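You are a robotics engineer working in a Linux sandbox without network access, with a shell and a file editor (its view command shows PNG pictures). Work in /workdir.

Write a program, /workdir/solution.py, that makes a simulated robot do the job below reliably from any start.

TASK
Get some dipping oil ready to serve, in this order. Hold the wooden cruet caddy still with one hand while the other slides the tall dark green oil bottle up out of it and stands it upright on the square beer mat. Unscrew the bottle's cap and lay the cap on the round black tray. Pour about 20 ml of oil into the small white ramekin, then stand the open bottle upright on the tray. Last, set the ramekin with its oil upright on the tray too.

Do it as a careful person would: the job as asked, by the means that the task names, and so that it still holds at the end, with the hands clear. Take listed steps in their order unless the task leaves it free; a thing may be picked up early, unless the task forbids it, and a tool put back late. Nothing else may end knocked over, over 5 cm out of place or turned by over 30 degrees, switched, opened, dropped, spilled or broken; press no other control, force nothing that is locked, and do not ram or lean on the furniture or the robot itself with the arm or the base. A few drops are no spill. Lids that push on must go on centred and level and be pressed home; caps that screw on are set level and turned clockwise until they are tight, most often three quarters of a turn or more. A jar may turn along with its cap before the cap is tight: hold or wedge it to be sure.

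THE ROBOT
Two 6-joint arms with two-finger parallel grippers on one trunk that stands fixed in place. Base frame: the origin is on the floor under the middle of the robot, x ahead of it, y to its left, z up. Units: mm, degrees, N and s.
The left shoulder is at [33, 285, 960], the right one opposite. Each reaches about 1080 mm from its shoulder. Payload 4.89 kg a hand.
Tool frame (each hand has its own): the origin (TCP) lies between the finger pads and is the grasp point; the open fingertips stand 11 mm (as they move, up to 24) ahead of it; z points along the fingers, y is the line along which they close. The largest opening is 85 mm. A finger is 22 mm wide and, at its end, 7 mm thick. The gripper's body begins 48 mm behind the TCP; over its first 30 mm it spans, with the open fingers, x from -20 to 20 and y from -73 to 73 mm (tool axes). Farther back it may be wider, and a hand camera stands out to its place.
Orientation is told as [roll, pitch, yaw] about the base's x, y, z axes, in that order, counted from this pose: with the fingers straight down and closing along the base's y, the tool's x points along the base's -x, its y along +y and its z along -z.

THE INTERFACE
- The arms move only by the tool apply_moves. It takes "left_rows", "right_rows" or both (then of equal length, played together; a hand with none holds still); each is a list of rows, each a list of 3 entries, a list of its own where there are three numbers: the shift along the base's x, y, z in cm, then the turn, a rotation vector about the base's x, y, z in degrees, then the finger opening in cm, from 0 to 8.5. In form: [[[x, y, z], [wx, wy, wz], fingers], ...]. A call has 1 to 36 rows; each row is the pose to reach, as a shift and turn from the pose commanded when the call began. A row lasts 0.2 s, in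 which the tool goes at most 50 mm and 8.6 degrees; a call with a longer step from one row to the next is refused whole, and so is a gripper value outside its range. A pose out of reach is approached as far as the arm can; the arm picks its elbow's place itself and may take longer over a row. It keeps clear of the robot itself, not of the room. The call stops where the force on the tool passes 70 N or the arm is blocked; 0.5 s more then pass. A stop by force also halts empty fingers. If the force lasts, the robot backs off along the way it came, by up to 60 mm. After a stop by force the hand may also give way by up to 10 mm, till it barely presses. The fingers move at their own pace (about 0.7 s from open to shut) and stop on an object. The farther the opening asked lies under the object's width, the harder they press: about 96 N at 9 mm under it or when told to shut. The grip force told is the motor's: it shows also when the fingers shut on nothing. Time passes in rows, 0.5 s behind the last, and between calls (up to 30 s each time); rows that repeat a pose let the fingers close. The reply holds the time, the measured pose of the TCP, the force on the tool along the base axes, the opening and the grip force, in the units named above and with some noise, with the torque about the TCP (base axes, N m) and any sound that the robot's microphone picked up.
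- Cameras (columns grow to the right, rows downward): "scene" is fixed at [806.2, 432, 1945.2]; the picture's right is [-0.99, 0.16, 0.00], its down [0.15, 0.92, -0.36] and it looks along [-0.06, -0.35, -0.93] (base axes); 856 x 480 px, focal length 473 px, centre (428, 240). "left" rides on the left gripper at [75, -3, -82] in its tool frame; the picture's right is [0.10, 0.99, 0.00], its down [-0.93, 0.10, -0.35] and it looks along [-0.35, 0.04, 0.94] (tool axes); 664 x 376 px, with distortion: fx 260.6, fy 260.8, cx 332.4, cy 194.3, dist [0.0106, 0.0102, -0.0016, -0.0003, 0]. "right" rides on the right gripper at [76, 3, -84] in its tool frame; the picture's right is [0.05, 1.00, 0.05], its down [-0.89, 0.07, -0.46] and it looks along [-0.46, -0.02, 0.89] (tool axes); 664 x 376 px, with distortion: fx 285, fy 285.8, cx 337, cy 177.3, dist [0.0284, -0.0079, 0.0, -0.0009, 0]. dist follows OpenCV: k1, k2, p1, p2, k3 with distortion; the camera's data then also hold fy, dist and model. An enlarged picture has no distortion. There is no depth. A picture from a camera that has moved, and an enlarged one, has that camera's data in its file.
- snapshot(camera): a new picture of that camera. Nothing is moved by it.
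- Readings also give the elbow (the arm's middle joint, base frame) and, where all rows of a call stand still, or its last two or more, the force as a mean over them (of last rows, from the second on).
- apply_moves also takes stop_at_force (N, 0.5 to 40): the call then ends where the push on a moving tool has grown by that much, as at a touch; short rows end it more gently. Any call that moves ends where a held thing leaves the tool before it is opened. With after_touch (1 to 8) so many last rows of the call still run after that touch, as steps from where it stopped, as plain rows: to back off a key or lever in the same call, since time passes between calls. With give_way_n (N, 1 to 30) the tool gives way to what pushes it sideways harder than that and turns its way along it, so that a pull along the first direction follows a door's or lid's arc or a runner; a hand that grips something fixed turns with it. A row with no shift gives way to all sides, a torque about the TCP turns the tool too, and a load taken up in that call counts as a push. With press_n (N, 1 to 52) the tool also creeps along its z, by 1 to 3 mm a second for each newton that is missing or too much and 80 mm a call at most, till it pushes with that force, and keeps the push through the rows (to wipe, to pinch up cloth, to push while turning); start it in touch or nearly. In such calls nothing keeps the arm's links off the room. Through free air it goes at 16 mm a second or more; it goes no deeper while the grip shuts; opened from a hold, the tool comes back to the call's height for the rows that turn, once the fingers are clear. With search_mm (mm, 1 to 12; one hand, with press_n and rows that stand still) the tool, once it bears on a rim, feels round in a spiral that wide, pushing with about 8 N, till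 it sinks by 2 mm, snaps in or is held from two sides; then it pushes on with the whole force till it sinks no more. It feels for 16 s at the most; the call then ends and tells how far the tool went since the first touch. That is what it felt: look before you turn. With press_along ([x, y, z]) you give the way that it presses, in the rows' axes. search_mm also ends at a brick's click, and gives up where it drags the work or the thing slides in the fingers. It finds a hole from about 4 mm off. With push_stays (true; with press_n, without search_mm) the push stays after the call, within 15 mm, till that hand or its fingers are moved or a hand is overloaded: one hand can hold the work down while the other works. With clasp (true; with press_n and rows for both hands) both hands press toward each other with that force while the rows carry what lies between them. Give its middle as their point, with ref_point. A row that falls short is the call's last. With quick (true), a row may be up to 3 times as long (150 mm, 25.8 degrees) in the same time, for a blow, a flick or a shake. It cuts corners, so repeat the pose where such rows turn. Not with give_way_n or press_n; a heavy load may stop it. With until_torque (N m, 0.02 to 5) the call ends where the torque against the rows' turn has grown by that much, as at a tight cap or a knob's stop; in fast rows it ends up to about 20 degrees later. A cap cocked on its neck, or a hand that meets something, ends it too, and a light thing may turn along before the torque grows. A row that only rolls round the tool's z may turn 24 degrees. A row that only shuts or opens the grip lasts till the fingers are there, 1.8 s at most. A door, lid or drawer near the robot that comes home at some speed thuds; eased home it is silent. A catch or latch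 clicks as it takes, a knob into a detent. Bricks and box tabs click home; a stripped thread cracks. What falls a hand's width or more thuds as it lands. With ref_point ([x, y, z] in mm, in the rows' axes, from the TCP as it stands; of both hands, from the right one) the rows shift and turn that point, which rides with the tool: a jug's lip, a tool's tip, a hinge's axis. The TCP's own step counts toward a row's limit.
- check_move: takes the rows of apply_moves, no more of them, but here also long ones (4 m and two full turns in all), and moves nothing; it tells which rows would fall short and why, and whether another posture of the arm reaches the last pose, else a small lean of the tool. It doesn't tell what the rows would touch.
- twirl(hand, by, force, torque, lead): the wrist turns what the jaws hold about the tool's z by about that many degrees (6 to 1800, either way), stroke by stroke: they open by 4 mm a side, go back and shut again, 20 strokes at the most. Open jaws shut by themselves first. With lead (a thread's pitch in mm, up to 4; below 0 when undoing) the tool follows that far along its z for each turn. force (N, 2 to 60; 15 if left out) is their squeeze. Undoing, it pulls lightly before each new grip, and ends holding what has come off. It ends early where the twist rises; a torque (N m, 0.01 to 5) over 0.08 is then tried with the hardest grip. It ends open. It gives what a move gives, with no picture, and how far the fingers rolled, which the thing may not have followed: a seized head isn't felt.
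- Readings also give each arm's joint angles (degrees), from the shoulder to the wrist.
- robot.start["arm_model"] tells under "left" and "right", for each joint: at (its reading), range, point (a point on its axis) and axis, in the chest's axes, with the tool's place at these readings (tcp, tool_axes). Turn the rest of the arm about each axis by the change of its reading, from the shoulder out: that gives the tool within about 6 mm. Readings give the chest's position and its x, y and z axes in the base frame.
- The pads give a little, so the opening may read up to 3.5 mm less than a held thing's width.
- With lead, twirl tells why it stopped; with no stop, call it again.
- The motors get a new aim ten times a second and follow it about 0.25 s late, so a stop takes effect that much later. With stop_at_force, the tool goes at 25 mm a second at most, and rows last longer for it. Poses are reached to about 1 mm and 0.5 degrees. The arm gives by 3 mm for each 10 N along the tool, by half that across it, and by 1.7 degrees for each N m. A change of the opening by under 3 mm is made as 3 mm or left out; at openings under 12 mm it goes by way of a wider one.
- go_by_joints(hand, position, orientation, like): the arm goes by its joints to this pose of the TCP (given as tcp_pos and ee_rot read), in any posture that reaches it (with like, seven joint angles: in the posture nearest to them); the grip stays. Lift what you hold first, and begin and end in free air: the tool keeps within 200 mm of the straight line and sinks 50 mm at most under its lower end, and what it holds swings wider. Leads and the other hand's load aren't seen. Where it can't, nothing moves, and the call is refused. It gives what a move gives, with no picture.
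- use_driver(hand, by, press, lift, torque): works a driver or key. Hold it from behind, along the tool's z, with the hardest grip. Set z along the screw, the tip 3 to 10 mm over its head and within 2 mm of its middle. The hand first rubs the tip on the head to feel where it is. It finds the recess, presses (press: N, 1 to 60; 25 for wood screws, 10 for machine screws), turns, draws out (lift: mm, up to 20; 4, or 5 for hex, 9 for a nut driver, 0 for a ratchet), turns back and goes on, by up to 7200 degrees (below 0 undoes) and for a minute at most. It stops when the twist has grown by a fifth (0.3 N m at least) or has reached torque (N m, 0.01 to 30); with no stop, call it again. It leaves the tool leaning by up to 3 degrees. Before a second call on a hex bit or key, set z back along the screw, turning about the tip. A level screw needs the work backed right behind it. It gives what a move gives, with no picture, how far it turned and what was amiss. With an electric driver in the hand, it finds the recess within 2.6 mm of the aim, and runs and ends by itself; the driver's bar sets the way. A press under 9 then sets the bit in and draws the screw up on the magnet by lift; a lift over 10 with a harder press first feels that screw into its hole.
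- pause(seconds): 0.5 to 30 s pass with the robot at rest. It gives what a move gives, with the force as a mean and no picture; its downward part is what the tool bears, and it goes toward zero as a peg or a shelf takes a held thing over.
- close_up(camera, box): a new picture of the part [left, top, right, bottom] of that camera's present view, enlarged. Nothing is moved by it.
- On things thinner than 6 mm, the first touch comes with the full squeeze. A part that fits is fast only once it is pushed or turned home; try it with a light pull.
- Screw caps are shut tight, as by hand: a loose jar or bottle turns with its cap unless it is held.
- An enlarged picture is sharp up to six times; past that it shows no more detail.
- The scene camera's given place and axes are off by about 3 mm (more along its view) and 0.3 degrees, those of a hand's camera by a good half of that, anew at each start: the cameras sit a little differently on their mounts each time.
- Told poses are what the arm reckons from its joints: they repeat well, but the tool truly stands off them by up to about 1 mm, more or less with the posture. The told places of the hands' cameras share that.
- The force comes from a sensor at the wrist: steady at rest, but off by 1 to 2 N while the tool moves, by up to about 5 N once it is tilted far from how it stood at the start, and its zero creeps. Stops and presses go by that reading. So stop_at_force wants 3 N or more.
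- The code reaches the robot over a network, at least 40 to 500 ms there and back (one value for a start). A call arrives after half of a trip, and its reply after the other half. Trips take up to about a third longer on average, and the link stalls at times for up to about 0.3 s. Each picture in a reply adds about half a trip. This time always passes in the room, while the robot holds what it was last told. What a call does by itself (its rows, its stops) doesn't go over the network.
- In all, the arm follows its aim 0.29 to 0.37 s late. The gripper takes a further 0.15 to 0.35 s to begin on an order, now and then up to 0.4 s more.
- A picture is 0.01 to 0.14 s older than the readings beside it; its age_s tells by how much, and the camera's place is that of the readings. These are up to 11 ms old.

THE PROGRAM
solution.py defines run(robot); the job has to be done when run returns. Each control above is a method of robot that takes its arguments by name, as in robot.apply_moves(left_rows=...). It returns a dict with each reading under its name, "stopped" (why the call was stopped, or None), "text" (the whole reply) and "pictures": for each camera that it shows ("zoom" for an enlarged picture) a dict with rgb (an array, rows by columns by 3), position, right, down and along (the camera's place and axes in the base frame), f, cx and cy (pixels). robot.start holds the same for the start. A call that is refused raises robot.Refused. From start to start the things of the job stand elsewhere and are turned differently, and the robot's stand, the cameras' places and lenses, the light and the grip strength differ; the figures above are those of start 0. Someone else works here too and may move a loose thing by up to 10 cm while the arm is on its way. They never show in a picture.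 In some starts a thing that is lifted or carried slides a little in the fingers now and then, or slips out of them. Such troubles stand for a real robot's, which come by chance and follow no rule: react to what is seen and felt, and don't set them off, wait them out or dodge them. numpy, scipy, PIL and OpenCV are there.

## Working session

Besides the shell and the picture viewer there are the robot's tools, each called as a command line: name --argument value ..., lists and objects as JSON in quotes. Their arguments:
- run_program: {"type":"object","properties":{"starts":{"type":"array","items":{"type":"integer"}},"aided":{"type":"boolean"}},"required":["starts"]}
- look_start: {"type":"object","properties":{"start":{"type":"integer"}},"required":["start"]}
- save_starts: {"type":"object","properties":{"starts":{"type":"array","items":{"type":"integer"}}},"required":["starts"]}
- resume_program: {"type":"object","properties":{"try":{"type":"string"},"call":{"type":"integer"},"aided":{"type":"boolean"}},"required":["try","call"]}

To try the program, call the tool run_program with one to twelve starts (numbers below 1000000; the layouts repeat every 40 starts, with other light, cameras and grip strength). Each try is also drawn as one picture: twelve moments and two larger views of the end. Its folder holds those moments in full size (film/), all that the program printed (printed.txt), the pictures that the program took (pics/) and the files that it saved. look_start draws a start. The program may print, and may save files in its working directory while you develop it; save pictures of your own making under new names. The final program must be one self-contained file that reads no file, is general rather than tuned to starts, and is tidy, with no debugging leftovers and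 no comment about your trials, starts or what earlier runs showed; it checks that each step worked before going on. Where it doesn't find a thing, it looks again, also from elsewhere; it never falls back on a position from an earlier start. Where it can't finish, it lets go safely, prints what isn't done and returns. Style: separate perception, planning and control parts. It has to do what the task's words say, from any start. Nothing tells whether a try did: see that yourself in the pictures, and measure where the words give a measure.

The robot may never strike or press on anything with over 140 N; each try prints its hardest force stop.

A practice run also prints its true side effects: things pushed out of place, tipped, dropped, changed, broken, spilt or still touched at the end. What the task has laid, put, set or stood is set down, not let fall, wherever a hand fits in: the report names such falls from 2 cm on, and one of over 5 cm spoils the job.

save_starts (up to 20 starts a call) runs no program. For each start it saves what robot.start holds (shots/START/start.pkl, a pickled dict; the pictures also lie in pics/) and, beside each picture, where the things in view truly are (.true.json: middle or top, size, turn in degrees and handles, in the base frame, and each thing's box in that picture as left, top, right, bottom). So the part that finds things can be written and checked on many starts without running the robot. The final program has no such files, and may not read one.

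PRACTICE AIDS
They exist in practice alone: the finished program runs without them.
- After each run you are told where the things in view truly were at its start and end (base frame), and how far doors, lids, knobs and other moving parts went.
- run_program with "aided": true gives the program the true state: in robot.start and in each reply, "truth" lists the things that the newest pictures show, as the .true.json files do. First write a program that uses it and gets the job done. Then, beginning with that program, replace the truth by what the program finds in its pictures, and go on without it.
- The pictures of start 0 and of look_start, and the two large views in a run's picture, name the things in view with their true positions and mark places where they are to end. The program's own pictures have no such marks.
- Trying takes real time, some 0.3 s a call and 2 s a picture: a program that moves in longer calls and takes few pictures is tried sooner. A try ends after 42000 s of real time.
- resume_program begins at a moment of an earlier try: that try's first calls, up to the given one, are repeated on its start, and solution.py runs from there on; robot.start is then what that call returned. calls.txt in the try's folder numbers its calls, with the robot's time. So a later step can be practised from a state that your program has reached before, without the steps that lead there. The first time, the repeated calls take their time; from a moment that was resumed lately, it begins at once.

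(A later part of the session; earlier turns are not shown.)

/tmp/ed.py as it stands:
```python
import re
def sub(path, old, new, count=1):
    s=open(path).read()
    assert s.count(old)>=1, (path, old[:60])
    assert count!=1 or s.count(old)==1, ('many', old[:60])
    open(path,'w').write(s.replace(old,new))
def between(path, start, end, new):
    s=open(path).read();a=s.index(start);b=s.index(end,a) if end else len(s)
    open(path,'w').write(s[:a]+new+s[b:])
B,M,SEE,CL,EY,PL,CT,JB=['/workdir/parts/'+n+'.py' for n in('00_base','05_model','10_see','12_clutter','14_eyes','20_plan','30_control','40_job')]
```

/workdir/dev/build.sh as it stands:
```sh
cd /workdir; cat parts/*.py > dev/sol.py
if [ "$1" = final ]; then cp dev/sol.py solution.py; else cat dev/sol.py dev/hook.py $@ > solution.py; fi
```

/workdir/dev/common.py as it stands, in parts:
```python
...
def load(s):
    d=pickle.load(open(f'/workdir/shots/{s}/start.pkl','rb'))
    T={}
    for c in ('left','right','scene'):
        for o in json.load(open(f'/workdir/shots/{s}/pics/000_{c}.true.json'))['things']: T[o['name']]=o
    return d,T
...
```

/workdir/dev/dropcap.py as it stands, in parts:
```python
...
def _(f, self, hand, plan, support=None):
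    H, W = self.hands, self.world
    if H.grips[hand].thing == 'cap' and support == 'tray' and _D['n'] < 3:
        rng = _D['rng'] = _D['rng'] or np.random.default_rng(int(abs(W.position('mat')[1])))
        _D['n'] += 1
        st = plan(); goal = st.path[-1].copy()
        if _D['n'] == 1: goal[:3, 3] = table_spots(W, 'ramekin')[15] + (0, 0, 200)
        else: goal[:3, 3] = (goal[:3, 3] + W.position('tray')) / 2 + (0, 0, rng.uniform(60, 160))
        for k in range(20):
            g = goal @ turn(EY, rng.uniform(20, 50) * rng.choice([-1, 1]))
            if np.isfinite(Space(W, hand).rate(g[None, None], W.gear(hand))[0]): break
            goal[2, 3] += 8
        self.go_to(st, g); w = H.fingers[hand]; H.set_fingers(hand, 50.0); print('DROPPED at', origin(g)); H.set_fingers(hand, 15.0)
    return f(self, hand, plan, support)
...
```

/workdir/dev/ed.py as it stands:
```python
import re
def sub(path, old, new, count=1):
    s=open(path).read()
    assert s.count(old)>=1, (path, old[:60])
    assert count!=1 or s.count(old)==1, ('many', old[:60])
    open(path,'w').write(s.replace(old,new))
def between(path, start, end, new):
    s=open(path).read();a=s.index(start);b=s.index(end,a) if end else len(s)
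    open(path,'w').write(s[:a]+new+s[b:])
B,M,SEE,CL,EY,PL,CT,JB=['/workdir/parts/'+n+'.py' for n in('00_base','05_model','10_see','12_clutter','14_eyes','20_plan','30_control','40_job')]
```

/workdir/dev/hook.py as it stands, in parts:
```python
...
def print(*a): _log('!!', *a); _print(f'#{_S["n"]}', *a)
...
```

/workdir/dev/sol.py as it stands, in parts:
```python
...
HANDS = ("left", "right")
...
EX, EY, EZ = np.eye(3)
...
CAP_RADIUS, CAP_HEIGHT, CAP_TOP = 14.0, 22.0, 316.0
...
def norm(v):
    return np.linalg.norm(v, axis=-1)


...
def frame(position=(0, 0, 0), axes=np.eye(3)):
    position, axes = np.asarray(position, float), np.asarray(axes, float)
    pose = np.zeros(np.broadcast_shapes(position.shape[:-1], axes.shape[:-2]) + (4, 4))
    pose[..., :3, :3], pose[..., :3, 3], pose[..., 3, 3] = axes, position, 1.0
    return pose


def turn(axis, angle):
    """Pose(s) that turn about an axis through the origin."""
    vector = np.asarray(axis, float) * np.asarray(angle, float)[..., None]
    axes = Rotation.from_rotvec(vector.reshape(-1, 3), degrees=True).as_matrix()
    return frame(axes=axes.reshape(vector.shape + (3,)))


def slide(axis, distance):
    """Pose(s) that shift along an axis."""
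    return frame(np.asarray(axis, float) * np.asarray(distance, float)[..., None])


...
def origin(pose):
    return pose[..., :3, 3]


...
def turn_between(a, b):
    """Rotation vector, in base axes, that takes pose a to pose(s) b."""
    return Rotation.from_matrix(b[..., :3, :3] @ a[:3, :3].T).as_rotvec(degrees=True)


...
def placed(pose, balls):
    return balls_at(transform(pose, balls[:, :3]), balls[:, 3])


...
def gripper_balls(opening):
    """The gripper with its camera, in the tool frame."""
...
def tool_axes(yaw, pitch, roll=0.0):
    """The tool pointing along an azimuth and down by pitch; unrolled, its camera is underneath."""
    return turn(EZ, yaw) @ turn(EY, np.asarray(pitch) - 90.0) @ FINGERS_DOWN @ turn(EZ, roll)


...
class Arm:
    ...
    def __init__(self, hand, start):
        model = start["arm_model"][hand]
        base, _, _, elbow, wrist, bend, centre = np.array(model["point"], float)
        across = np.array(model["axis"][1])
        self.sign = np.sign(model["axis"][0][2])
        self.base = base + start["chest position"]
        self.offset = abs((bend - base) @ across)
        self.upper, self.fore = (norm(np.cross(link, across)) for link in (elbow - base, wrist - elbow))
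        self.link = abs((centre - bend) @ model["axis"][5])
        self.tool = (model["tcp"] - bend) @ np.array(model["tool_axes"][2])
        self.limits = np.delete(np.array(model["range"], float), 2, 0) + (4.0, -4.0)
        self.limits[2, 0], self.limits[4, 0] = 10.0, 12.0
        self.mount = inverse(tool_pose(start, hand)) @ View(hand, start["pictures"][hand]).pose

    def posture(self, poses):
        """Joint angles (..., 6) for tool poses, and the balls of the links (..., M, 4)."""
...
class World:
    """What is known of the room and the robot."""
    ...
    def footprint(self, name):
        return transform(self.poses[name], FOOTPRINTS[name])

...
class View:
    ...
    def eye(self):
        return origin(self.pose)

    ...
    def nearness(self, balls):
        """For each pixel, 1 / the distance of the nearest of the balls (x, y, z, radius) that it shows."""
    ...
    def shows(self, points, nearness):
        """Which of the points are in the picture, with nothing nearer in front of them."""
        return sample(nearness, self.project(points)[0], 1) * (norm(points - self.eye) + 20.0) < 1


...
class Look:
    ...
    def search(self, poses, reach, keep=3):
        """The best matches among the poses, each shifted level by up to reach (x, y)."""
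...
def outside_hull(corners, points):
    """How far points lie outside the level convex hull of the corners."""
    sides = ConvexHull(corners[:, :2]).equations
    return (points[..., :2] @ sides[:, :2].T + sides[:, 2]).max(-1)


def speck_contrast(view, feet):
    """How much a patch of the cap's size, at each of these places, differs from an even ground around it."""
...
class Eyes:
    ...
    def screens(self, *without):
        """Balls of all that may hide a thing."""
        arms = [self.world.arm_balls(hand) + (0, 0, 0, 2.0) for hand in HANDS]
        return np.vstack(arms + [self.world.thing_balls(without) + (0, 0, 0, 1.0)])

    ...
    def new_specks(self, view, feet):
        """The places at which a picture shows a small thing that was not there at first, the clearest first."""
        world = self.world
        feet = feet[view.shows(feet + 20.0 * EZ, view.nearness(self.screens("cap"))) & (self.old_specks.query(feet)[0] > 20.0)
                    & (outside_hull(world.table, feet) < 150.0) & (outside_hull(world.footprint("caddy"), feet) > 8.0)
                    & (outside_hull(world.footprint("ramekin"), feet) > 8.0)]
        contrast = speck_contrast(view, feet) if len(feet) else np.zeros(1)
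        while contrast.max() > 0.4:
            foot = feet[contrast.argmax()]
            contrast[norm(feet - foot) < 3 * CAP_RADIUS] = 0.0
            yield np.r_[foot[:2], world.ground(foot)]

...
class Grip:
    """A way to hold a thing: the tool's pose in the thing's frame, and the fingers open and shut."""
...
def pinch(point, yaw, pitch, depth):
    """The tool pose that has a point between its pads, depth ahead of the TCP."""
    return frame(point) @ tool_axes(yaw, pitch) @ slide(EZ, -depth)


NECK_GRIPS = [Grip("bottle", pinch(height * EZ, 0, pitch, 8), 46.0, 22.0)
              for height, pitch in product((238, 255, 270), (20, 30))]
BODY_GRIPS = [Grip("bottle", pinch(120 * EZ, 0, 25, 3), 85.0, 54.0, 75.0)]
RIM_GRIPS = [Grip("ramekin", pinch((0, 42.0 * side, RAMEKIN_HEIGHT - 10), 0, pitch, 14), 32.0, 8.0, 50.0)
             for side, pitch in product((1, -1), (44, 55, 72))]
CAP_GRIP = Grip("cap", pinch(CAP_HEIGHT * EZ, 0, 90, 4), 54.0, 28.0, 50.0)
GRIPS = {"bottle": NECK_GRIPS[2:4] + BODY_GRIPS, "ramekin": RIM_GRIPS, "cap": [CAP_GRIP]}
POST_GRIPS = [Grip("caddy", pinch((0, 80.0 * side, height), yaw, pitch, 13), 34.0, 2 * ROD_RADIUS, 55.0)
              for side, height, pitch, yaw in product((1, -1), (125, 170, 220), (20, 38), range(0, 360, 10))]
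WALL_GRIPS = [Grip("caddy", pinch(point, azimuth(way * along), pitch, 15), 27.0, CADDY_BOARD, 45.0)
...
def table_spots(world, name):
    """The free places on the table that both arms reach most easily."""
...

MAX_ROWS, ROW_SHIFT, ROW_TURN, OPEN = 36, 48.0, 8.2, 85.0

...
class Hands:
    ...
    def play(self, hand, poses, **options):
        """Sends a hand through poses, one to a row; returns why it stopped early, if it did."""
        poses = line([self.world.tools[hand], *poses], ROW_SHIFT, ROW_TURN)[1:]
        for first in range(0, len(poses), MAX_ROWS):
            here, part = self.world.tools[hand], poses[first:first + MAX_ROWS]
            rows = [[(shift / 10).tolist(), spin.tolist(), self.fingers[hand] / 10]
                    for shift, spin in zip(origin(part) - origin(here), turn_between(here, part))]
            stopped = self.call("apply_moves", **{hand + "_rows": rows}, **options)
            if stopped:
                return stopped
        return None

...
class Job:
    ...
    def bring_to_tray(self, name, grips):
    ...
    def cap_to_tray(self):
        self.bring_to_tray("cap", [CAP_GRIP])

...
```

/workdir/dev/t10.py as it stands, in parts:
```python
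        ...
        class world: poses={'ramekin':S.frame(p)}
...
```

```bash
cd /workdir; grep -H "out of reach" runs/01[3-9]*/log.txt | sed 's/F \[.*{/ {/' | cut -c1-520; grep -h "speck\|see cap" runs/019_start2[57]/log.txt | cut -c1-150; sed -n '/== lay the cap/,$p' runs/019_start25/log.txt | grep '^[0-9]' | cut -c1-60; sed -n '/== lay the cap/,$p' runs/019_start27/log.txt | grep '^[0-9]' | cut -c1-60 | head -8
```

```text
runs/017_start29/log.txt:63 119.1 r travel 27 [ 828.1   20.4 1023.8]  {'right hand out of reach, approached as far as the arm can': "row 3 (row 3: the arm would meet the robot's body; short by 42.0 mm and 2.0 degrees)"} 
runs/019_start25/log.txt:72 126.3 l travel 16 [ 767.7   66.3 1141.4]  {'left hand out of reach, approached as far as the arm can': 'row 3 (row 3: joint 3 at its end (1 is at the shoulder); short by 26.0 mm and 3.0 degrees)'} cap off [-0.1 -0.7  0.4] tilt 3.6/4
runs/019_start27/log.txt:73 146.4 l release 4 [797.  220.4 975.3]  {'left hand out of reach, approached as far as the arm can': 'row 2 (row 2: joint 3 at its end (1 is at the shoulder); short by 7.0 mm and 0.0 degrees)'} 
  see cap l#65:0.94/1.00 1 [ 759.5   94.3 1066.1] err [ 0.5 -1.7  1.1] sd [2.5 2.1 2.5]
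  see cap l#79:0.94/1.00 r#80:0.94/0.97 2 [836.1 280.9 744.1] err [-1.9 -1.1  0.1] sd [1.9 1.6 1.9]
  see cap l#83:0.94/1.00 r#84:0.94/0.97 2 [838.1 280.8 743. ] err [ 0.1 -1.2 -1. ] sd [1.8 1.6 1.8]
  see cap l#85:0.94/1.00 r#86:1.00/0.97 2 [839.  281.  742.2] err [ 1.  -1.  -1.8] sd [1.8 1.6 1.8]
  see cap l#87:0.89/1.00 r#88:0.97/0.97 2 [839.4 281.  741.8] err [ 1.4 -1.  -2.2] sd [1.8 1.6 1.8]
  see cap l#64:0.92/1.00 1 [ 629.    31.1 1078.2] err [ 1.   1.1 -1.8] sd [2.4 2.1 2.5]
  see cap l#74:NONE r#75:NONE 0 [781.5 230.1 753.7] err [  -4.5    3.1 -185.3] sd [2.4 2.1 2.5]
    speck scene 94 [ 808.  -208.   755.4] [0.9100000262260437] 56 27
    speck right 95 [ 792.  -220.   755.4] [0.9399999976158142] 29 27
    speck left 96 [ 794.  -198.   753.7] [0.8799999952316284] 66 27
  see cap r#95:0.75/1.00 l#96:0.75/1.00 2 [ 792.8 -210.9  755.1] err [   6.8 -437.9 -183.9] sd [3.5 3.5 2.4]
    speck right 99 [ 786.8 -220.9  753.7] [0.9599999785423279] 19 27
    speck left 100 [ 802.8 -254.9  755.4] [1.1399999856948853] 110 27
    speck scene 101 [ 806.8 -200.9  755.4] [1.2200000286102295] 27 27
  see cap r#99:0.75/1.00 l#100:0.75/1.00 s#101:0.75/1.00 1 [ 790.2 -215.3  754.7] err [   4.2 -442.3 -184.3] sd [3.  3.  2.6]
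    speck right 104 [ 786.2 -221.3  753.7] [0.9800000190734863] 20 27
    speck left 105 [ 804.2 -257.3  755.4] [1.0499999523162842] 112 27
    speck scene 106 [ 806.2 -201.3  755.4] [1.1200000047683716] 27 27
  see cap r#104:0.75/1.00 l#105:0.75/1.00 s#106:0.75/1.00 1 [ 788.7 -217.6  754.4] err [   2.7 -444.6 -184.6] sd [2.9 2.9 2.7]
72 126.3 l travel 16 [ 767.7   66.3 1141.4] F [-0.8  0.5 -0.
75 132.9 l travel 19 [817.8 284.5 917.5] F [ 1.3 -0.4  1.3] 
76 134.3 l set_fingers 2 [817.8 284.4 917.6] F [1.1 0.  0.9]
77 135.4 l set_fingers 2 [818.  284.4 917.5] F [ 1.  -0.3  1
78 136.8 l release 4 [794.3 286.3 962.2] F [0.3 0.8 0.8] M [
70 142.0 l travel 35 [791.7 224.2 961.4] F [ 0.9  0.6 -0.3] 
71 143.8 l set_fingers 2 [791.8 224.2 961.2] F [ 1.   0.4 -0
72 145.2 l set_fingers 2 [791.9 224.2 961.1] F [ 0.9  0.3 -0
73 146.4 l release 4 [797.  220.4 975.3] F [ 2.   0.1 -0.5] 
78 154.8 l travel 31 [ 500.2  329.  1234.6] F [ 1.2 -0.1  0.
79 156.6 l set_fingers 2 [ 500.3  329.  1234.6] F [1.2 0.2 0
80 160.3 r travel 14 [ 842.  -244.2  913. ] F [ 5.   1.1 -5.
85 162.8 r put 1 [ 843.6 -242.2  912.7] F [ 4.5  1.4 -5.1] M
```

```bash
cd /workdir; cat > /tmp/t.py <<'E'
import sys,pickle; sys.path.insert(0,'dev')
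from sol import *
np.set_printoptions(precision=1,suppress=True,linewidth=200)
s=pickle.load(open('shots/25/start.pkl','rb')); W=World(s)
print(s['arm_model']['left']['range'], W.arms['left'].upper, W.arms['left'].fore)
for p in [(759.5,94.3,1150),(767.7,66.3,1141.4)]:
    print(W.arms['left'].posture(frame(p)@tool_axes(0,90))[0])
print(s['text'][:50], [k for k in s])
E
python /tmp/t.py; grep -n "^6[6-9]\|^7[0-2]" runs/019_start25/log.txt | cut -c1-70; cat dev/mock.py | head -120
```

```text
[[-170.0, 170.0], [-95.0, 112.0], [0.0, 0.0], [2.0, 164.0], [-66.0, 273.0], [-170.0, 170.0], [-175.0, 175.0]] 424.94161540608945 391.9898751293998
[15.  42.3 30.2 72.5 90.  15. ]
[16.8 47.2 22.7 69.9 90.  16.8]
time_s: 0.0
left_tcp_pos: [367.5, 124.7, 1251.6]
l ['stopped', 'text', 'time_s', 'left_tcp_pos', 'left_ee_rot', 'left_force', 'left_moment', 'left_grip_width', 'left_gripper_force', 'left_joint angles', 'left_elbow', 'right_tcp_pos', 'right_ee_rot', 'right_force', 'right_moment', 'right_grip_width', 'right_gripper_force', 'right_joint angles', 'right_elbow', 'chest position', 'chest axes', 'pictures', 'arm_model']
50:66 92.3 l reach_in 11 [ 759.2   94.7 1091.5] F [-0.5  1.2  0.2] M [
51:67 115.7 l unscrew 0 [ 759.9   94.3 1101. ] F [ 0.4  0.  -0.3] M [0
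52:68 117.6 l unscrew_cap 6 [ 759.2   94.2 1145.6] F [-0.8 -0.1 -0.1] 
53:69 122.8 l unscrew_cap 23 [ 759.6   94.5 1146.1] F [-0.9 -0.6  0. ]
56:72 126.3 l travel 16 [ 767.7   66.3 1141.4] F [-0.8  0.5 -0.6] M [-
"""Kinematic mock of the whole job on saved layouts: python dev/mock.py [-p seed] starts"""
import sys,time,traceback;sys.path.insert(0,'/workdir/dev')
from common import *
import sol as S
from scipy.spatial.transform import Rotation as Rot
class Robot:
    class Refused(Exception):pass
    def __init__(s,d):
        s.start=d;s.P={h:S.tool_pose(d,h) for h in S.HANDS};s.w={h:85. for h in S.HANDS};s.t=0;s.block={h:0 for h in S.HANDS};s.minclear=99;s.maxz=0
    def reply(s):
        r={'stopped':None,'time_s':s.t,'text':''}
        for h in S.HANDS:
            r[h+'_tcp_pos']=S.origin(s.P[h]);r[h+'_ee_rot']=Rot.from_matrix((s.P[h]@S.FINGERS_DOWN)[:3,:3]).as_euler('xyz',degrees=True);r[h+'_grip_width']=s.w[h];r[h+'_force']=[0,0,0];r[h+'_moment']=[0,0,0]
        return r
    def apply_moves(s,left_rows=None,right_rows=None,**k):
        h='left' if left_rows else 'right';rows=left_rows or right_rows;P0=s.P[h];assert len(rows)<=36
        for d,w,g in rows:
            P=S.frame(S.origin(P0)+10*np.array(d),Rot.from_rotvec(w,degrees=True).as_matrix()@P0[:3,:3]);tb=S.turn_between(s.P[h],P)
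            assert S.norm(S.origin(P)-S.origin(s.P[h]))<50 and (S.norm(tb)<8.6 or abs(tb@P[:3,2])>.999*S.norm(tb) and S.norm(tb)<24),(d,w,tb)
            s.P[h]=P;s.w[h]=max(g*10,s.block[h])
        s.t+=.2*len(rows)+.8
        return s.reply()
    def pause(s,seconds): s.t+=seconds;return s.reply()
    def twirl(s,hand,**k):
        s.P[hand]=s.P[hand]@S.turn(S.EZ,-150);s.w[hand]=s.block[hand]=27.3;s.t+=20;return dict(s.reply(),stopped='it has come off its thread and is still held')
def clutter(s,W):
    import os
    f=f'/workdir/dev/cache/clutter{s}.npy'
    if os.path.exists(f): return np.load(f)
    return S.NO_BALLS
def go(s,seed=None,verbose=False):
    d,T=load(s);R=Robot(d);log=LOG[0]=[];rng=np.random.default_rng(None if seed is None else seed*100+s)
    def survey(job):
        W=job.world;W.poses={n:tpose(S,T[NAMES[n]]) for n in NAMES};W.table_z=W.poses['caddy'][2,3]
        for n in('bottle','ramekin','tray'): W.poses[n]=S.frame(W.position(n))
        W.poses['tray']=S.nudge(W.poses['tray'],'s',[T['round tray']['size'][0]/3.5-100])
        four=('mat','tray','ramekin','caddy');b=W.poses.pop('bottle');W.outline_work();W.poses['bottle']=b
        W.clutter=clutter(s,W)
        if seed is not None:
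            for _ in range(200):
                n=four[rng.integers(4)];sh=S.heading(rng.uniform(0,360))*rng.uniform(40,100);fp=W.footprint(n)+sh;fp=S.resample(np.vstack([fp,fp[:1]]),10)[0]
                if all(S.outside_hull(W.footprint(o),fp).min()>10 for o in four if o!=n) and S.cKDTree(W.clutter[:,:2]).query(fp[:,:2])[0].min()>10 and fp[:,0].min()>W.table[:,0].min()-10 and (W.position(n)+sh)[0]<max(1030,W.position(n)[0]):
                    W.set_pose(n,S.frame(sh)@W.poses[n]);log.append(f'[{n} {sh[0]:.0f},{sh[1]:.0f}]');break
        for h in S.HANDS: job.stand_back(h)
    S.Job.survey=survey;S.Eyes.locate=lambda *a,**k:[1]
    S.Eyes.bottle_slide=lambda *a:None
    class G:
        def __init__(s,e,c,*a): s.v=0;s.e=e;W=e.world;r=S.origin(W.tools[c]@W.arms[c].mount)-W.position('ramekin');log.append(f'watch({S.norm(r):.0f},{90-S.angle_between(r,S.EZ):.0f},{S.wrap(S.azimuth(r)-S.azimuth(W.position("bottle")-W.position("ramekin"))):.0f})')
        def read(s):
            if S.angle_between(s.e.world.poses['bottle'][:3,2],S.EZ)>83 or s.v: s.v+=3
            return s.v
    S.OilGauge=G
    def close_on(self,hand): grip=self.grips[hand];R.block[hand]=grip.width;orig['close_on'](self,hand);log.append(f'{hand[0].upper()}+{grip.thing[:3]}({self.world.arms[hand].leeway(self.world.arms[hand].posture(R.P[hand])[0]):.0f})')
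    def lower(self,hand,drop): self.trace(hand,[S.slide(S.EZ,-drop)@R.P[hand]]);log.append(f'{hand[0].upper()}-({self.world.arms[hand].leeway(self.world.arms[hand].posture(R.P[hand])[0]):.0f})');return 0.
    def release(self,hand): R.block[hand]=0;orig['release'](self,hand)
    def best(o,w):
        b=orig['best'](o,w)
        if w.startswith('draw'): log.append(f'm{b.merit:.0f} lean{S.angle_between((b.path[-1]@S.inverse(b.grip.pose))[:3,2],S.EZ):.0f}')
        if w.startswith('slide'): c=b.path[[0,-1]]@S.inverse(b.grip.pose);log.append(f'SLIDE({S.norm(S.origin(c[1]-c[0])):.0f},{S.turn_between(*c)[2]:.0f})')
        return b
    S.Hands.close=close_on;S.Hands.lower=lower;S.Hands.release=release;S.best=best
    S.print=lambda *a:log.append('\n     !!'+' '.join(a)) if not a[0].startswith('Done') else None
    t=time.time()
    try: S.run(R)
    except Exception: log.append('!!'+' | '.join(traceback.format_exc().splitlines()[-4:]))
    print(f'{s:2d} cpu{time.time()-t:.0f} sim{R.t:.0f}',' '.join(log),flush=True)
np.set_printoptions(linewidth=250,precision=0,suppress=True)
_route=S.Router.find
def route(r):
    t=time.time();self=r.space
    try:
        w=_route(r);z=S.origin(w)[:,2]
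        if self.hand in self.world.held and z.max()-max(z[0],z[-1])>60: LOG[0].append(f'HIGH{z.max()-max(z[0],z[-1]):.0f}{self.world.held[self.hand][0][0]}')
        return w
    finally:
        if time.time()-t>3:
            e=r.ends;print('   slow route %.1f'%(time.time()-t),self.hand,self.world.held.get(self.hand,[0])[0],S.origin(e).ravel(),S.azimuth(e[:,:3,2]),self.arm.posture(e)[0].ravel(),r.end_room,S.origin(self.world.tools[S.OTHER[self.hand]]),self.world.position('bottle'))
S.Router.find=route;LOG=[0]
orig={'close_on':S.Hands.close,'release':S.Hands.release,'best':S.best}
if __name__=='__main__':
    a=sys.argv[1:];seed=None
    if a[0]=='-p': seed=int(a[1]);a=a[2:]
    S.ATTEMPTS=1;S.Job.attempt.__defaults__=(1,)
    for s in map(int,a): go(s,seed)
```

```bash
cd /workdir; cat > /tmp/x.py <<'E'

import re
np.set_printoptions(precision=1,suppress=True,linewidth=200)
def run(robot):
    W = World(robot.start)
    def check(hand, poses):
        here = W.tools[hand]
        rows = [[(shift / 10).tolist(), spin.tolist(), 8.5] for shift, spin in zip(origin(poses) - origin(here), turn_between(here, poses))]
        r = robot.check_move(**{hand + '_rows': rows}); t = r['text'].replace('\n', ' ')
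        m = re.search(r'rows? (\d+)', t); i = int(m.group(1)) - 1 if m else -1
        return W.arms[hand].posture(poses[i])[0], t[:230]
    for hand in HANDS:
        arm = W.arms[hand]
        for pitch, r, z in ((90, 450, 1200), (90, 600, 1100), (90, 750, 900), (25, 850, 1000), (25, 1000, 880), (60, 520, 1330)):
            p0 = frame(arm.base * (1, 1, 0) + (r, 0, z)) @ tool_axes(0, pitch)
            for s in (1, -1):
                poses = frame(arm.base) @ turn(EZ, s * arm.sign * np.arange(0, 36) * 3.0) @ frame(-arm.base) @ p0
                print(hand[0], pitch, r, z, s, *check(hand, poses))
        for pitch, r, z in ((90, 740, 1140), (25, 1020, 900)):
            poses = slide(EX, np.arange(36) * 3.0) @ frame(arm.base * (1, 1, 0) + (r, 0, z)) @ tool_axes(0, pitch)
            print(hand[0], 'stretch', *check(hand, poses))
E
cat dev/sol.py /tmp/x.py > solution.py
```

```text
(no output)
```

run_program --starts '[0]' --aided true

```text
start 0: the program ran to its end; ended at 7 s after 28 calls; force stops 0; side effects: none; picture: runs/020_start0/film.png
truly, at the start (base frame, mm): cruet caddy middle [969.0, 30.0, 933.0], turned 118.0 degrees; tall oil bottle middle [993.0, -4.0, 905.0], turned -82.0 degrees; beer mat middle [1000.0, -141.0, 741.0], turned 72.0 degrees; round tray middle [816.0, 254.0, 752.0], turned 74.0 degrees; ramekin middle [757.0, -31.0, 764.0], turned -16.0 degrees
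truly, at the end (base frame, mm): cruet caddy middle [969.0, 30.0, 933.0], turned 118.0 degrees; tall oil bottle middle [993.0, -4.0, 905.0], turned -82.0 degrees; beer mat middle [1000.0, -141.0, 741.0], turned 72.0 degrees; round tray middle [816.0, 254.0, 752.0], turned 74.0 degrees; ramekin middle [757.0, -31.0, 764.0], turned -16.0 degrees
ld fall short: row 34, 35, 36 (row 34: the arm would meet the robot's body; short by 25.0 mm and 3.0 degrees; no clear posture reaches the last pose from here)
r 90 450 1200 -1 [-122.3   -7.8   88.9   81.1   90.   -17.3] every row is in reach
r 90 600 1100 1 [ 71.1  12.8  82.   94.8  90.  -12.9] right hand would fall short: row 29, 30, 31, 32, 33, 34, 35, 36 (row 29: the arm would meet the other arm; short by 12.0 mm and 1.0 degrees; no clear posture reaches the last pose from here; it does with the tool turned by [-8.0, 
r 90 600 1100 -1 [-117.9   12.8   82.    94.8   90.   -12.9] every row is in reach
r 90 750 900 1 [ 37.7  40.   71.5 111.5  90.  -10.3] right hand would fall short: row 17, 18, 19, 20, 21, 22, 23, 24, 25, 26, 27, 28, 29, 30, 31, 32, 33, 34, 35, 36 (row 17: the arm would meet the other arm; short by 17.0 mm and 1.0 degrees; no clear posture reaches the last pose fr
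r 90 750 900 -1 [-115.3   40.    71.5  111.5   90.   -10.3] every row is in reach
r 25 850 1000 1 [ 68.7  41.9  90.5 196.9  78.9  -5.3] right hand would fall short: row 28, 29, 30, 31, 32, 33, 34, 35, 36 (row 28: the arm would meet the other arm; short by 18.0 mm and 1.0 degrees; no clear posture reaches the last pose from here)
r 25 850 1000 -1 [-117.3   41.9   90.5  196.9   78.9   -5.3] every row is in reach
r 25 1000 880 1 [ 74.1  69.8  53.6 188.   81.   -4.2] right hand would fall short: row 29, 30, 31, 32, 33, 34, 35, 36 (row 29: the arm would meet the other arm; short by 39.0 mm and 3.0 degrees; no clear posture reaches the last pose from here)
r 25 1000 880 -1 [-114.9   69.8   53.6  188.    81.    -4.2] every row is in reach
r 60 520 1330 1 [ 67.4 -11.8  84.6 101.4  80.3 -17.2] right hand would fall short: row 30, 31, 32, 33, 34, 35, 36 (row 30: the arm would meet the robot's body; short by 15.0 mm and 2.0 degrees; no clear posture reaches the last pose from here)
r 60 520 1330 -1 [-124.6  -11.8   84.6  101.4   80.3  -17.2] every row is in reach
r stretch [-9.4 59.2  0.  59.2 90.  -9.4] right hand would fall short: row 27, 28, 29, 30, 31, 32, 33, 34, 35, 36 (row 27: joint 3 at its end (1 is at the shoulder); short by 5.0 mm and 0.0 degrees; no clear posture reaches the last pose from here; it does with the tool t
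r stretch [ -8.8  93.4   0.  158.1  82.   -3.8] right hand would fall short: row 25, 26, 27, 28, 29, 30, 31, 32, 33, 34, 35, 36 (row 25: joint 3 at its end (1 is at the shoulder); short by 4.0 mm and 0.0 degrees; no clear posture reaches the last pose from here)
```

```bash
cd /workdir; grep -v "every row" runs/020_start0/printed.txt | sed 's/hand would fall.*(row/(row/' | cut -c1-140 | head -10; grep "^6[0-3] " runs/017_start29/calls.txt; cat > /tmp/t.py <<'E'
import sys,pickle; sys.path.insert(0,'dev')
from sol import *
np.set_printoptions(precision=1,suppress=True,linewidth=200)
s=pickle.load(open('shots/29/start.pkl','rb')); W=World(s); A=W.arms['right']
for p,y,pi in [((858,11.2,1010.6),-35,20),((828.1,20.4,1023.8),-35,20),((790,30,1040),-35,20)]:
    a,b=A.posture(frame(p)@tool_axes(y,pi)); print(a,b[[0,1,-4,-3,-2,-1],:3].ravel())
print(A.base)
E
python /tmp/t.py
```

```text
l 90 450 1200 1 [ 78.7  -7.8  88.9  81.1  90.  -17.3] left (row 33: the arm would meet the robot's body; short by 23.0 mm and 3.0 degrees; n
l 90 600 1100 1 [ 38.1  12.8  82.   94.8  90.  -12.9] left (row 18: the arm would meet the other arm; short by 5.0 mm and 1.0 degrees; no cl
l 90 750 900 1 [ 73.7  40.   71.5 111.5  90.  -10.3] left (row 29: the arm would meet the other arm; short by 39.0 mm and 3.0 degrees; no cl
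l 25 850 1000 1 [ 68.7  41.9  90.5 196.9  78.9  -5.3] left (row 28: the arm would meet the other arm; short by 15.0 mm and 1.0 degrees; no c
l 25 1000 880 1 [ 74.1  69.8  53.6 188.   81.   -4.2] left (row 29: the arm would meet the other arm; short by 39.0 mm and 3.0 degrees; no c
l 60 520 1330 1 [ 70.4 -11.8  84.6 101.4  80.3 -17.2] left (row 31: the arm would meet the robot's body; short by 3.0 mm and 0.0 degrees; no
l stretch [-9.4 59.2  0.  59.2 90.  -9.4] left (row 27: joint 3 at its end (1 is at the shoulder); short by 5.0 mm and 0.0 degrees; no clear
l stretch [ -8.8  93.4   0.  158.1  82.   -3.8] left (row 25: joint 3 at its end (1 is at the shoulder); short by 4.0 mm and 0.0 degrees; no
r 90 450 1200 1 [ 81.7  -7.8  88.9  81.1  90.  -17.3] right (row 34: the arm would meet the robot's body; short by 25.0 mm and 3.0 degrees; 
r 90 600 1100 1 [ 71.1  12.8  82.   94.8  90.  -12.9] right (row 29: the arm would meet the other arm; short by 12.0 mm and 1.0 degrees; no 
60 116.4 s close_up
61 116.6 s close_up
62 116.8 s close_up
63 119.1 s apply_moves
[ 33.3  63.3  46.  154.7 150.8  40.6] [ 377.2 -211.9 1151.3  691.   -15.6 1022.    56.9 -242.6 1007.8  136.3 -190.6 1055.6  215.6 -138.5 1103.5  294.9  -86.5 1151.3]
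[ 35.   59.2  51.7 154.1 152.   43.2] [ 358.9 -210.8 1177.7  663.5   -7.3 1038.1   48.6 -244.9 1014.4  123.4 -192.5 1068.9  198.2 -140.2 1123.3  272.9  -87.9 1177.7]
[ 37.2  54.3  58.1 152.5 153.5  46.8] [ 335.  -211.5 1207.9  628.5    1.  1058.4   38.  -248.4 1022.   106.8 -196.3 1083.9  175.6 -144.1 1145.9  244.4  -92.  1207.9]
[  59.9 -420.1  960. ]
```

View /workdir/runs/017_start29/film.png

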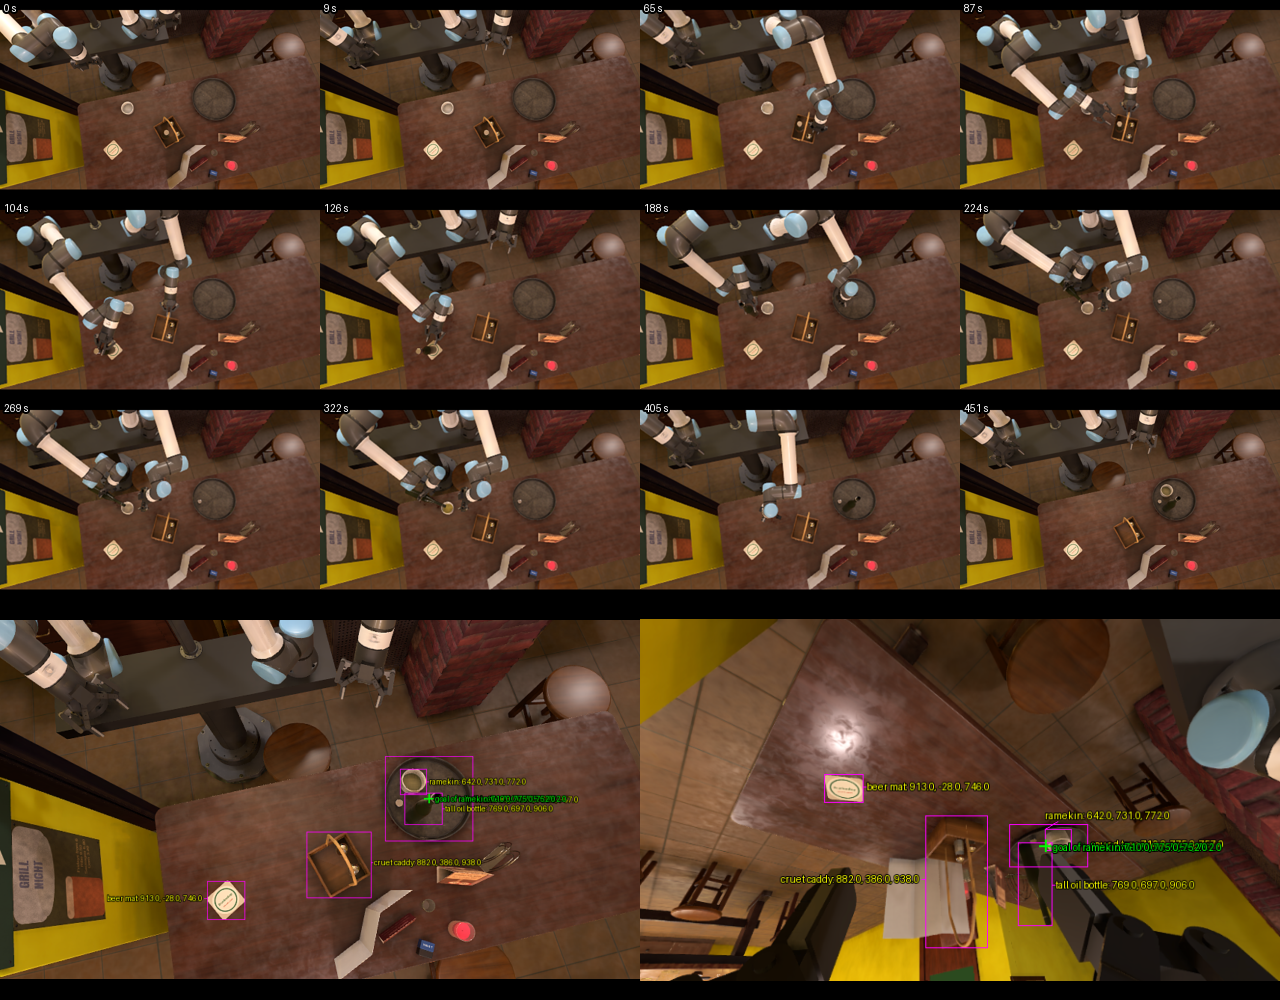

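```bash
cd /workdir; cat > /tmp/x.py <<'E'

import re
np.set_printoptions(precision=0,suppress=True,linewidth=200)
def run(robot):
    W = World(robot.start); hand = 'right'; m = robot.start['arm_model'][hand]
    def fk(q):
        q = np.insert(np.array(q, float), 2, 0); T = np.eye(4)
        for a, p, d in zip(m['axis'], np.array(m['point']), q - m['at']): T = T @ frame(p) @ turn(a, d) @ frame(-p)
        return frame(robot.start['chest position']) @ T @ frame(m['tcp'], Rotation.from_matrix(np.array(m['tool_axes']).T).as_matrix())
    def check(qs):
        here = W.tools[hand]; poses = np.array([fk(q) for q in qs])
        rows = [[(shift / 10).tolist(), spin.tolist(), 8.5] for shift, spin in zip(origin(poses) - origin(here), turn_between(here, poses))]
        try: t = robot.check_move(**{hand + '_rows': rows})['text']
        except robot.Refused as e: return 'REF'
        k = re.search(r'\(row (\d+): ([^;]*)', t)
        return f'{int(k.group(1))}:{qs[int(k.group(1)) - 1][4]:.0f}{k.group(2)[-4:]}' if k else 'ok'
    q0 = W.arms[hand].posture(W.tools[hand])[0]
    print(W.arms[hand].posture(fk([-20, 40, 60, 150, 130, 45]))[0])
    for j4 in (40, 70, 100, 125, 150, 175, 200, 230):
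        out = []
        for j6 in (-135, -90, -45, 0, 45, 90, 135, 170):
            q = np.array([-25, 35, 60, j4, 110, j6]); qs = [q0 + s * (q - q0) for s in np.linspace(0, 1, 9)[1:]] + [q + (0, 0, 0, 0, 2 * i, 0) for i in range(1, 29)]
            out.append(check(qs))
        q = np.array([-25, 35, 60, j4, 68, 45]); qs = [q0 + s * (q - q0) for s in np.linspace(0, 1, 9)[1:]] + [q - (0, 0, 0, 0, 2 * i, 0) for i in range(1, 29)]
        print(j4, *out, '| low', check(qs))
E
cat dev/sol.py /tmp/x.py > solution.py
```

```text
(no output)
```

run_program --starts '[0]' --aided true

```text
start 0: the program ran to its end; ended at 18 s after 72 calls; force stops 0; side effects: none; picture: runs/021_start0/film.png
truly, at the start (base frame, mm): cruet caddy middle [969.0, 30.0, 933.0], turned 118.0 degrees; tall oil bottle middle [993.0, -4.0, 905.0], turned -82.0 degrees; beer mat middle [1000.0, -141.0, 741.0], turned 72.0 degrees; round tray middle [816.0, 254.0, 752.0], turned 74.0 degrees; ramekin middle [757.0, -31.0, 764.0], turned -16.0 degrees
truly, at the end (base frame, mm): cruet caddy middle [969.0, 30.0, 933.0], turned 118.0 degrees; tall oil bottle middle [993.0, -4.0, 905.0], turned -82.0 degrees; beer mat middle [1000.0, -141.0, 741.0], turned 72.0 degrees; round tray middle [816.0, 254.0, 752.0], turned 74.0 degrees; ramekin middle [757.0, -31.0, 764.0], turned -16.0 degrees
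[-20.  40.  60. 150. 130.  45.]
40 29:152body 30:154body ok ok 29:152body 30:154body ok 8:110der) | low ok
70 28:150body 31:156body ok ok 28:150body 31:156body ok 8:110der) | low ok
100 27:148body 30:154body ok ok 27:148body 30:154body ok 8:110der) | low ok
125 27:148body 29:152body ok ok 27:148body 29:152body 32:158der) 8:110der) | low ok
150 27:148body 29:152body ok ok 27:148body 29:152body 17:128der) 8:110der) | low ok
175 27:148body 29:152body ok ok 27:148body 29:152body 10:114der) 7:108der) | low ok
200 29:152body 30:154body ok ok 29:152body 25:144der) 8:110der) 7:108der) | low ok
230 29:152body 32:158body ok 32:158body 29:152der) 13:120der) 8:110der) 7:108der) | low ok
```

```bash
cd /workdir; cat > /tmp/e.py <<'E'
import sys; sys.path.insert(0,'dev')
from ed import *
sub(M,'''        self.limits[2, 0], self.limits[4, 0] = 10.0, 12.0
''','''        self.limits[2, 0], self.limits[4] = 10.0, (12.0, 146.0)     # not stretched, not folded against itself
''')
sub(PL,'''CAP_GRIP = Grip("cap", pinch(CAP_HEIGHT * EZ, 0, 90, 4), 54.0, 28.0, 50.0)
GRIPS = {"bottle": NECK_GRIPS[2:4] + BODY_GRIPS, "ramekin": RIM_GRIPS, "cap": [CAP_GRIP]}
''','''CAP_GRIP = Grip("cap", pinch(CAP_HEIGHT * EZ, 0, 90, 4), 54.0, 28.0, 50.0)
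CAP_GRIPS = [Grip("cap", pinch(16 * EZ, 0, pitch, depth), 54.0, 28.0, 50.0) for pitch, depth in ((90, 16), (55, 19))]
GRIPS = {"bottle": NECK_GRIPS[2:4] + BODY_GRIPS, "ramekin": RIM_GRIPS, "cap": CAP_GRIPS}
''')
sub(JB,'self.bring_to_tray("cap", [CAP_GRIP])','self.bring_to_tray("cap", CAP_GRIPS)')
sub(CT,'''        for first in range(0, len(poses), MAX_ROWS):
            here, part = self.world.tools[hand], poses[first:first + MAX_ROWS]
''','''        while len(poses):
            here = self.world.tools[hand]
            count = np.argmax([*norm(turn_between(here, poses[:MAX_ROWS])) > CALL_TURN, True])
            part, poses = poses[:count], poses[count:]
''')
sub(CT,'MAX_ROWS, ROW_SHIFT, ROW_TURN, OPEN = 36, 48.0, 8.2, 85.0','MAX_ROWS, ROW_SHIFT, ROW_TURN, CALL_TURN = 36, 48.0, 8.2, 165.0\nOPEN = 85.0')
between(EY,'        feet = feet[view.shows(feet + 20.0','        contrast = speck_contrast(view, feet) if','''        free = [outside_hull(world.footprint(name), feet) > 12.0 for name in ("caddy", "ramekin", "mat")]
        feet = feet[np.all(free, 0) & (outside_hull(world.table, feet) < 150.0) & (self.old_specks.query(feet)[0] > 20.0)
                    & view.shows(feet + 20.0 * EZ, view.nearness(self.screens("cap")))]
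''')
sub('/workdir/dev/dropcap.py',"table_spots(W, 'ramekin')[15] + (0, 0, 200)","table_spots(W, 'ramekin')[-1] + (0, 0, 90)")
sub('/workdir/dev/dropcap.py',"rng.uniform(60, 160)","rng.uniform(20, 90)")
sub('/workdir/dev/dropcap.py',"goal @ turn(EY, rng.uniform(20, 50) * rng.choice([-1, 1]))","frame(origin(goal)) @ tool_axes(rng.uniform(-60, 20), rng.uniform(25, 45))")
sub('/workdir/dev/dropcap.py',"goal[2, 3] += 8","goal[2, 3] += 4")
E
python /tmp/e.py; sh dev/build.sh; cat > /tmp/t.py <<'E'
import sys; sys.path.insert(0,'dev')
from sol import *
for g in [CAP_GRIP,*CAP_GRIPS]:
    for w in (g.opening,g.width):
        b=placed(g.pose,gripper_balls(w)); print((b[:,2]-b[:,3]).min())
E
python /tmp/t.py; cat dev/mockall.sh
```

```text
cd /workdir; export OMP_NUM_THREADS=1 OPENBLAS_NUM_THREADS=1
python dev/mock.py $@ $(seq 0 8) $(seq 10 19) > /tmp/m1.txt & python dev/mock.py $@ $(seq 20 23) $(seq 25 39) > /tmp/m2.txt; wait; cat /tmp/m1.txt /tmp/m2.txt | grep -v 'Not done' | grep -B1 -E '!!' | cut -c1-240 | head -40; grep -ohE '^ ?[0-9]+ cpu|HIGH[0-9]+[a-z]' /tmp/m[12].txt | tr '\n' ' ' | sed -E 's/( *[0-9]+ cpu)+( +[0-9]+ cpu)/\2/g'Traceback (most recent call last):
  File "/tmp/t.py", line 2, in <module>
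    from sol import *
  File "/workdir/dev/sol.py", line 1726
    count = np.argmax([*norm(turn_between(here, poses[:MAX_ROWS])) > CALL_TURN, True])
                                                                   ^
SyntaxError: invalid syntax
```

```bash
cd /workdir; python - <<'E'
import sys; sys.path.insert(0,'dev')
from ed import *
sub(CT,'np.argmax([*norm(turn_between(here, poses[:MAX_ROWS])) > CALL_TURN, True])','np.argmax(np.r_[norm(turn_between(here, poses[:MAX_ROWS])) > CALL_TURN, True])')
E
sh dev/build.sh dev/dropcap.py; python /tmp/t.py; (sh dev/mockall.sh > /tmp/mock.out 2>&1 &)
```

```text
3.319226406264633
0.14839392551338193
9.319226406264633
6.148393925513382
8.442824149145402
5.845430240440077
```

run_program --starts '[25,26,28]' --aided true

```text
start 25: the program ran to its end; ended at 175 s after 105 calls; force stops 0; side effects: oil cruet is still touched; picture: runs/022_start25/film.png
truly, at the start (base frame, mm): cruet caddy middle [1026.0, -34.0, 933.0], turned -26.0 degrees; tall oil bottle middle [993.0, -22.0, 905.0], turned 152.0 degrees; beer mat middle [945.0, -404.0, 741.0], turned 21.0 degrees; round tray middle [881.0, 295.0, 752.0], turned 91.0 degrees; ramekin middle [863.0, -191.0, 763.0], turned -89.0 degrees
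truly, at the end (base frame, mm): cruet caddy middle [1025.0, -37.0, 933.0], turned -25.0 degrees; tall oil bottle middle [763.0, 97.0, 927.0], turned 161.0 degrees; beer mat middle [945.0, -404.0, 741.0], turned 21.0 degrees; round tray middle [881.0, 295.0, 752.0], turned 91.0 degrees; ramekin middle [863.0, -191.0, 763.0], turned -89.0 degrees; lid middle [815.0, 294.0, 755.0], turned 162.0 degrees; menu right panel middle [1083.0, 208.0, 883.0], turned to 43.0 degrees (shut 172.0, open 0.0); pepper shaker middle [1078.0, -18.0, 792.0], turned -49.0 degrees; salt shaker middle [1045.0, -91.0, 792.0], turned -49.0 degrees; folding drinks menu middle [1126.0, 124.0, 883.0], turned 139.0 degrees; cider table card middle [1158.0, 471.0, 803.0], turned -112.0 degrees; wire napkin stand middle [1086.0, 597.0, 809.0], turned 94.0 degrees; menu left panel middle [1170.0, 41.0, 883.0], turned to 41.0 degrees (shut 172.0, open 0.0)
truly, parts that move: menu right panel turns from 172 (shut) to 0 (open) degrees: 43 at the start, 43 to 43 on the way, 43 at the end; menu left panel turns from 172 (shut) to 0 (open) degrees: 41 at the start, 41 to 41 on the way, 41 at the end
#39 slid [-5.  -5.2  1. ] 19
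#75 Trying to lay the cap on the tray: the left hand did not arrive (it fell short)
#77 Trying to lay the cap on the tray: the left hand did not arrive (it fell short)
#80 Trying to lay the cap on the tray: the cap slipped out of the left hand

start 26: the program ran to its end; ended at 176 s after 108 calls; force stops 1, the hardest at 78 N; side effects: oil cruet is still touched; picture: runs/022_start26/film.png
truly, at the start (base frame, mm): cruet caddy middle [959.0, 86.0, 946.0], turned 113.0 degrees; tall oil bottle middle [988.0, 52.0, 918.0], turned -7.0 degrees; beer mat middle [933.0, -133.0, 754.0], turned -90.0 degrees; round tray middle [811.0, 323.0, 766.0], turned 99.0 degrees; ramekin middle [720.0, -77.0, 776.0], turned 103.0 degrees
truly, at the end (base frame, mm): cruet caddy middle [959.0, 86.0, 946.0], turned 113.0 degrees; tall oil bottle middle [693.0, 133.0, 909.0], turned -13.0 degrees; beer mat middle [933.0, -133.0, 754.0], turned -90.0 degrees; round tray middle [811.0, 323.0, 766.0], turned 99.0 degrees; ramekin middle [720.0, -77.0, 776.0], turned 103.0 degrees; lid middle [698.0, 344.0, 768.0], turned 46.0 degrees; pepper shaker middle [906.0, 107.0, 805.0], turned 89.0 degrees; salt shaker middle [980.0, 139.0, 805.0], turned 89.0 degrees; menu right panel middle [1093.0, 261.0, 899.0], turned to 43.0 degrees (shut 172.0, open 0.0)
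truly, parts that move: menu right panel turns from 172 (shut) to 0 (open) degrees: 43 at the start, 43 to 43 on the way, 43 at the end; menu left panel turns from 172 (shut) to 0 (open) degrees: 41 at the start, 41 to 41 on the way, 41 at the end
#74 Trying to lay the cap on the tray: the left hand did not arrive (it fell short)
#77 Trying to lay the cap on the tray: the left hand did not arrive (stopped in row 20 (left hand): the force on the tool passed its limit at 78 N (the readings are from after the stop); the commanded pose is now the measured one)
#81 Trying to lay the cap on the tray: the cap slipped out of the left hand

start 28: the program ran to its end; ended at 239 s after 155 calls; force stops 0; side effects: none; picture: runs/022_start28/film.png
truly, at the start (base frame, mm): cruet caddy middle [798.0, -3.0, 948.0], turned -13.0 degrees; tall oil bottle middle [760.0, 19.0, 919.0], turned -103.0 degrees; beer mat middle [722.0, -206.0, 756.0], turned 108.0 degrees; round tray middle [771.0, 518.0, 767.0], turned -117.0 degrees; ramekin middle [690.0, 141.0, 778.0], turned 54.0 degrees; lid middle [760.0, 19.0, 1068.0], turned -103.0 degrees
truly, at the end (base frame, mm): cruet caddy middle [798.0, -3.0, 948.0], turned -12.0 degrees; tall oil bottle middle [722.0, -206.0, 913.0], turned -116.0 degrees; beer mat middle [722.0, -206.0, 756.0], turned 108.0 degrees; round tray middle [771.0, 518.0, 767.0], turned -117.0 degrees; ramekin middle [690.0, 141.0, 778.0], turned 54.0 degrees
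truly, parts that move: menu left panel turns from 172 (shut) to 0 (open) degrees: 41 at the start, 41 to 41 on the way, 41 at the end; menu right panel turns from 172 (shut) to 0 (open) degrees: 43 at the start, 43 to 43 on the way, 43 at the end
#73 Trying to lay the cap on the tray: the cap slipped out of the left hand
#109 MOVED lid [865. 289. 836.] by [-97. -16. -70.] tilt 180
#112 Trying to lay the cap on the tray: the cap slipped out of the left hand
#130 Trying to lay the cap on the tray: the cap slipped out of the left hand
#151 Trying to lay the cap on the tray: the left hand missed the cap
#155 Not done: lay the cap on the tray; pour the oil; stand the bottle on the tray; set the ramekin on the tray
```

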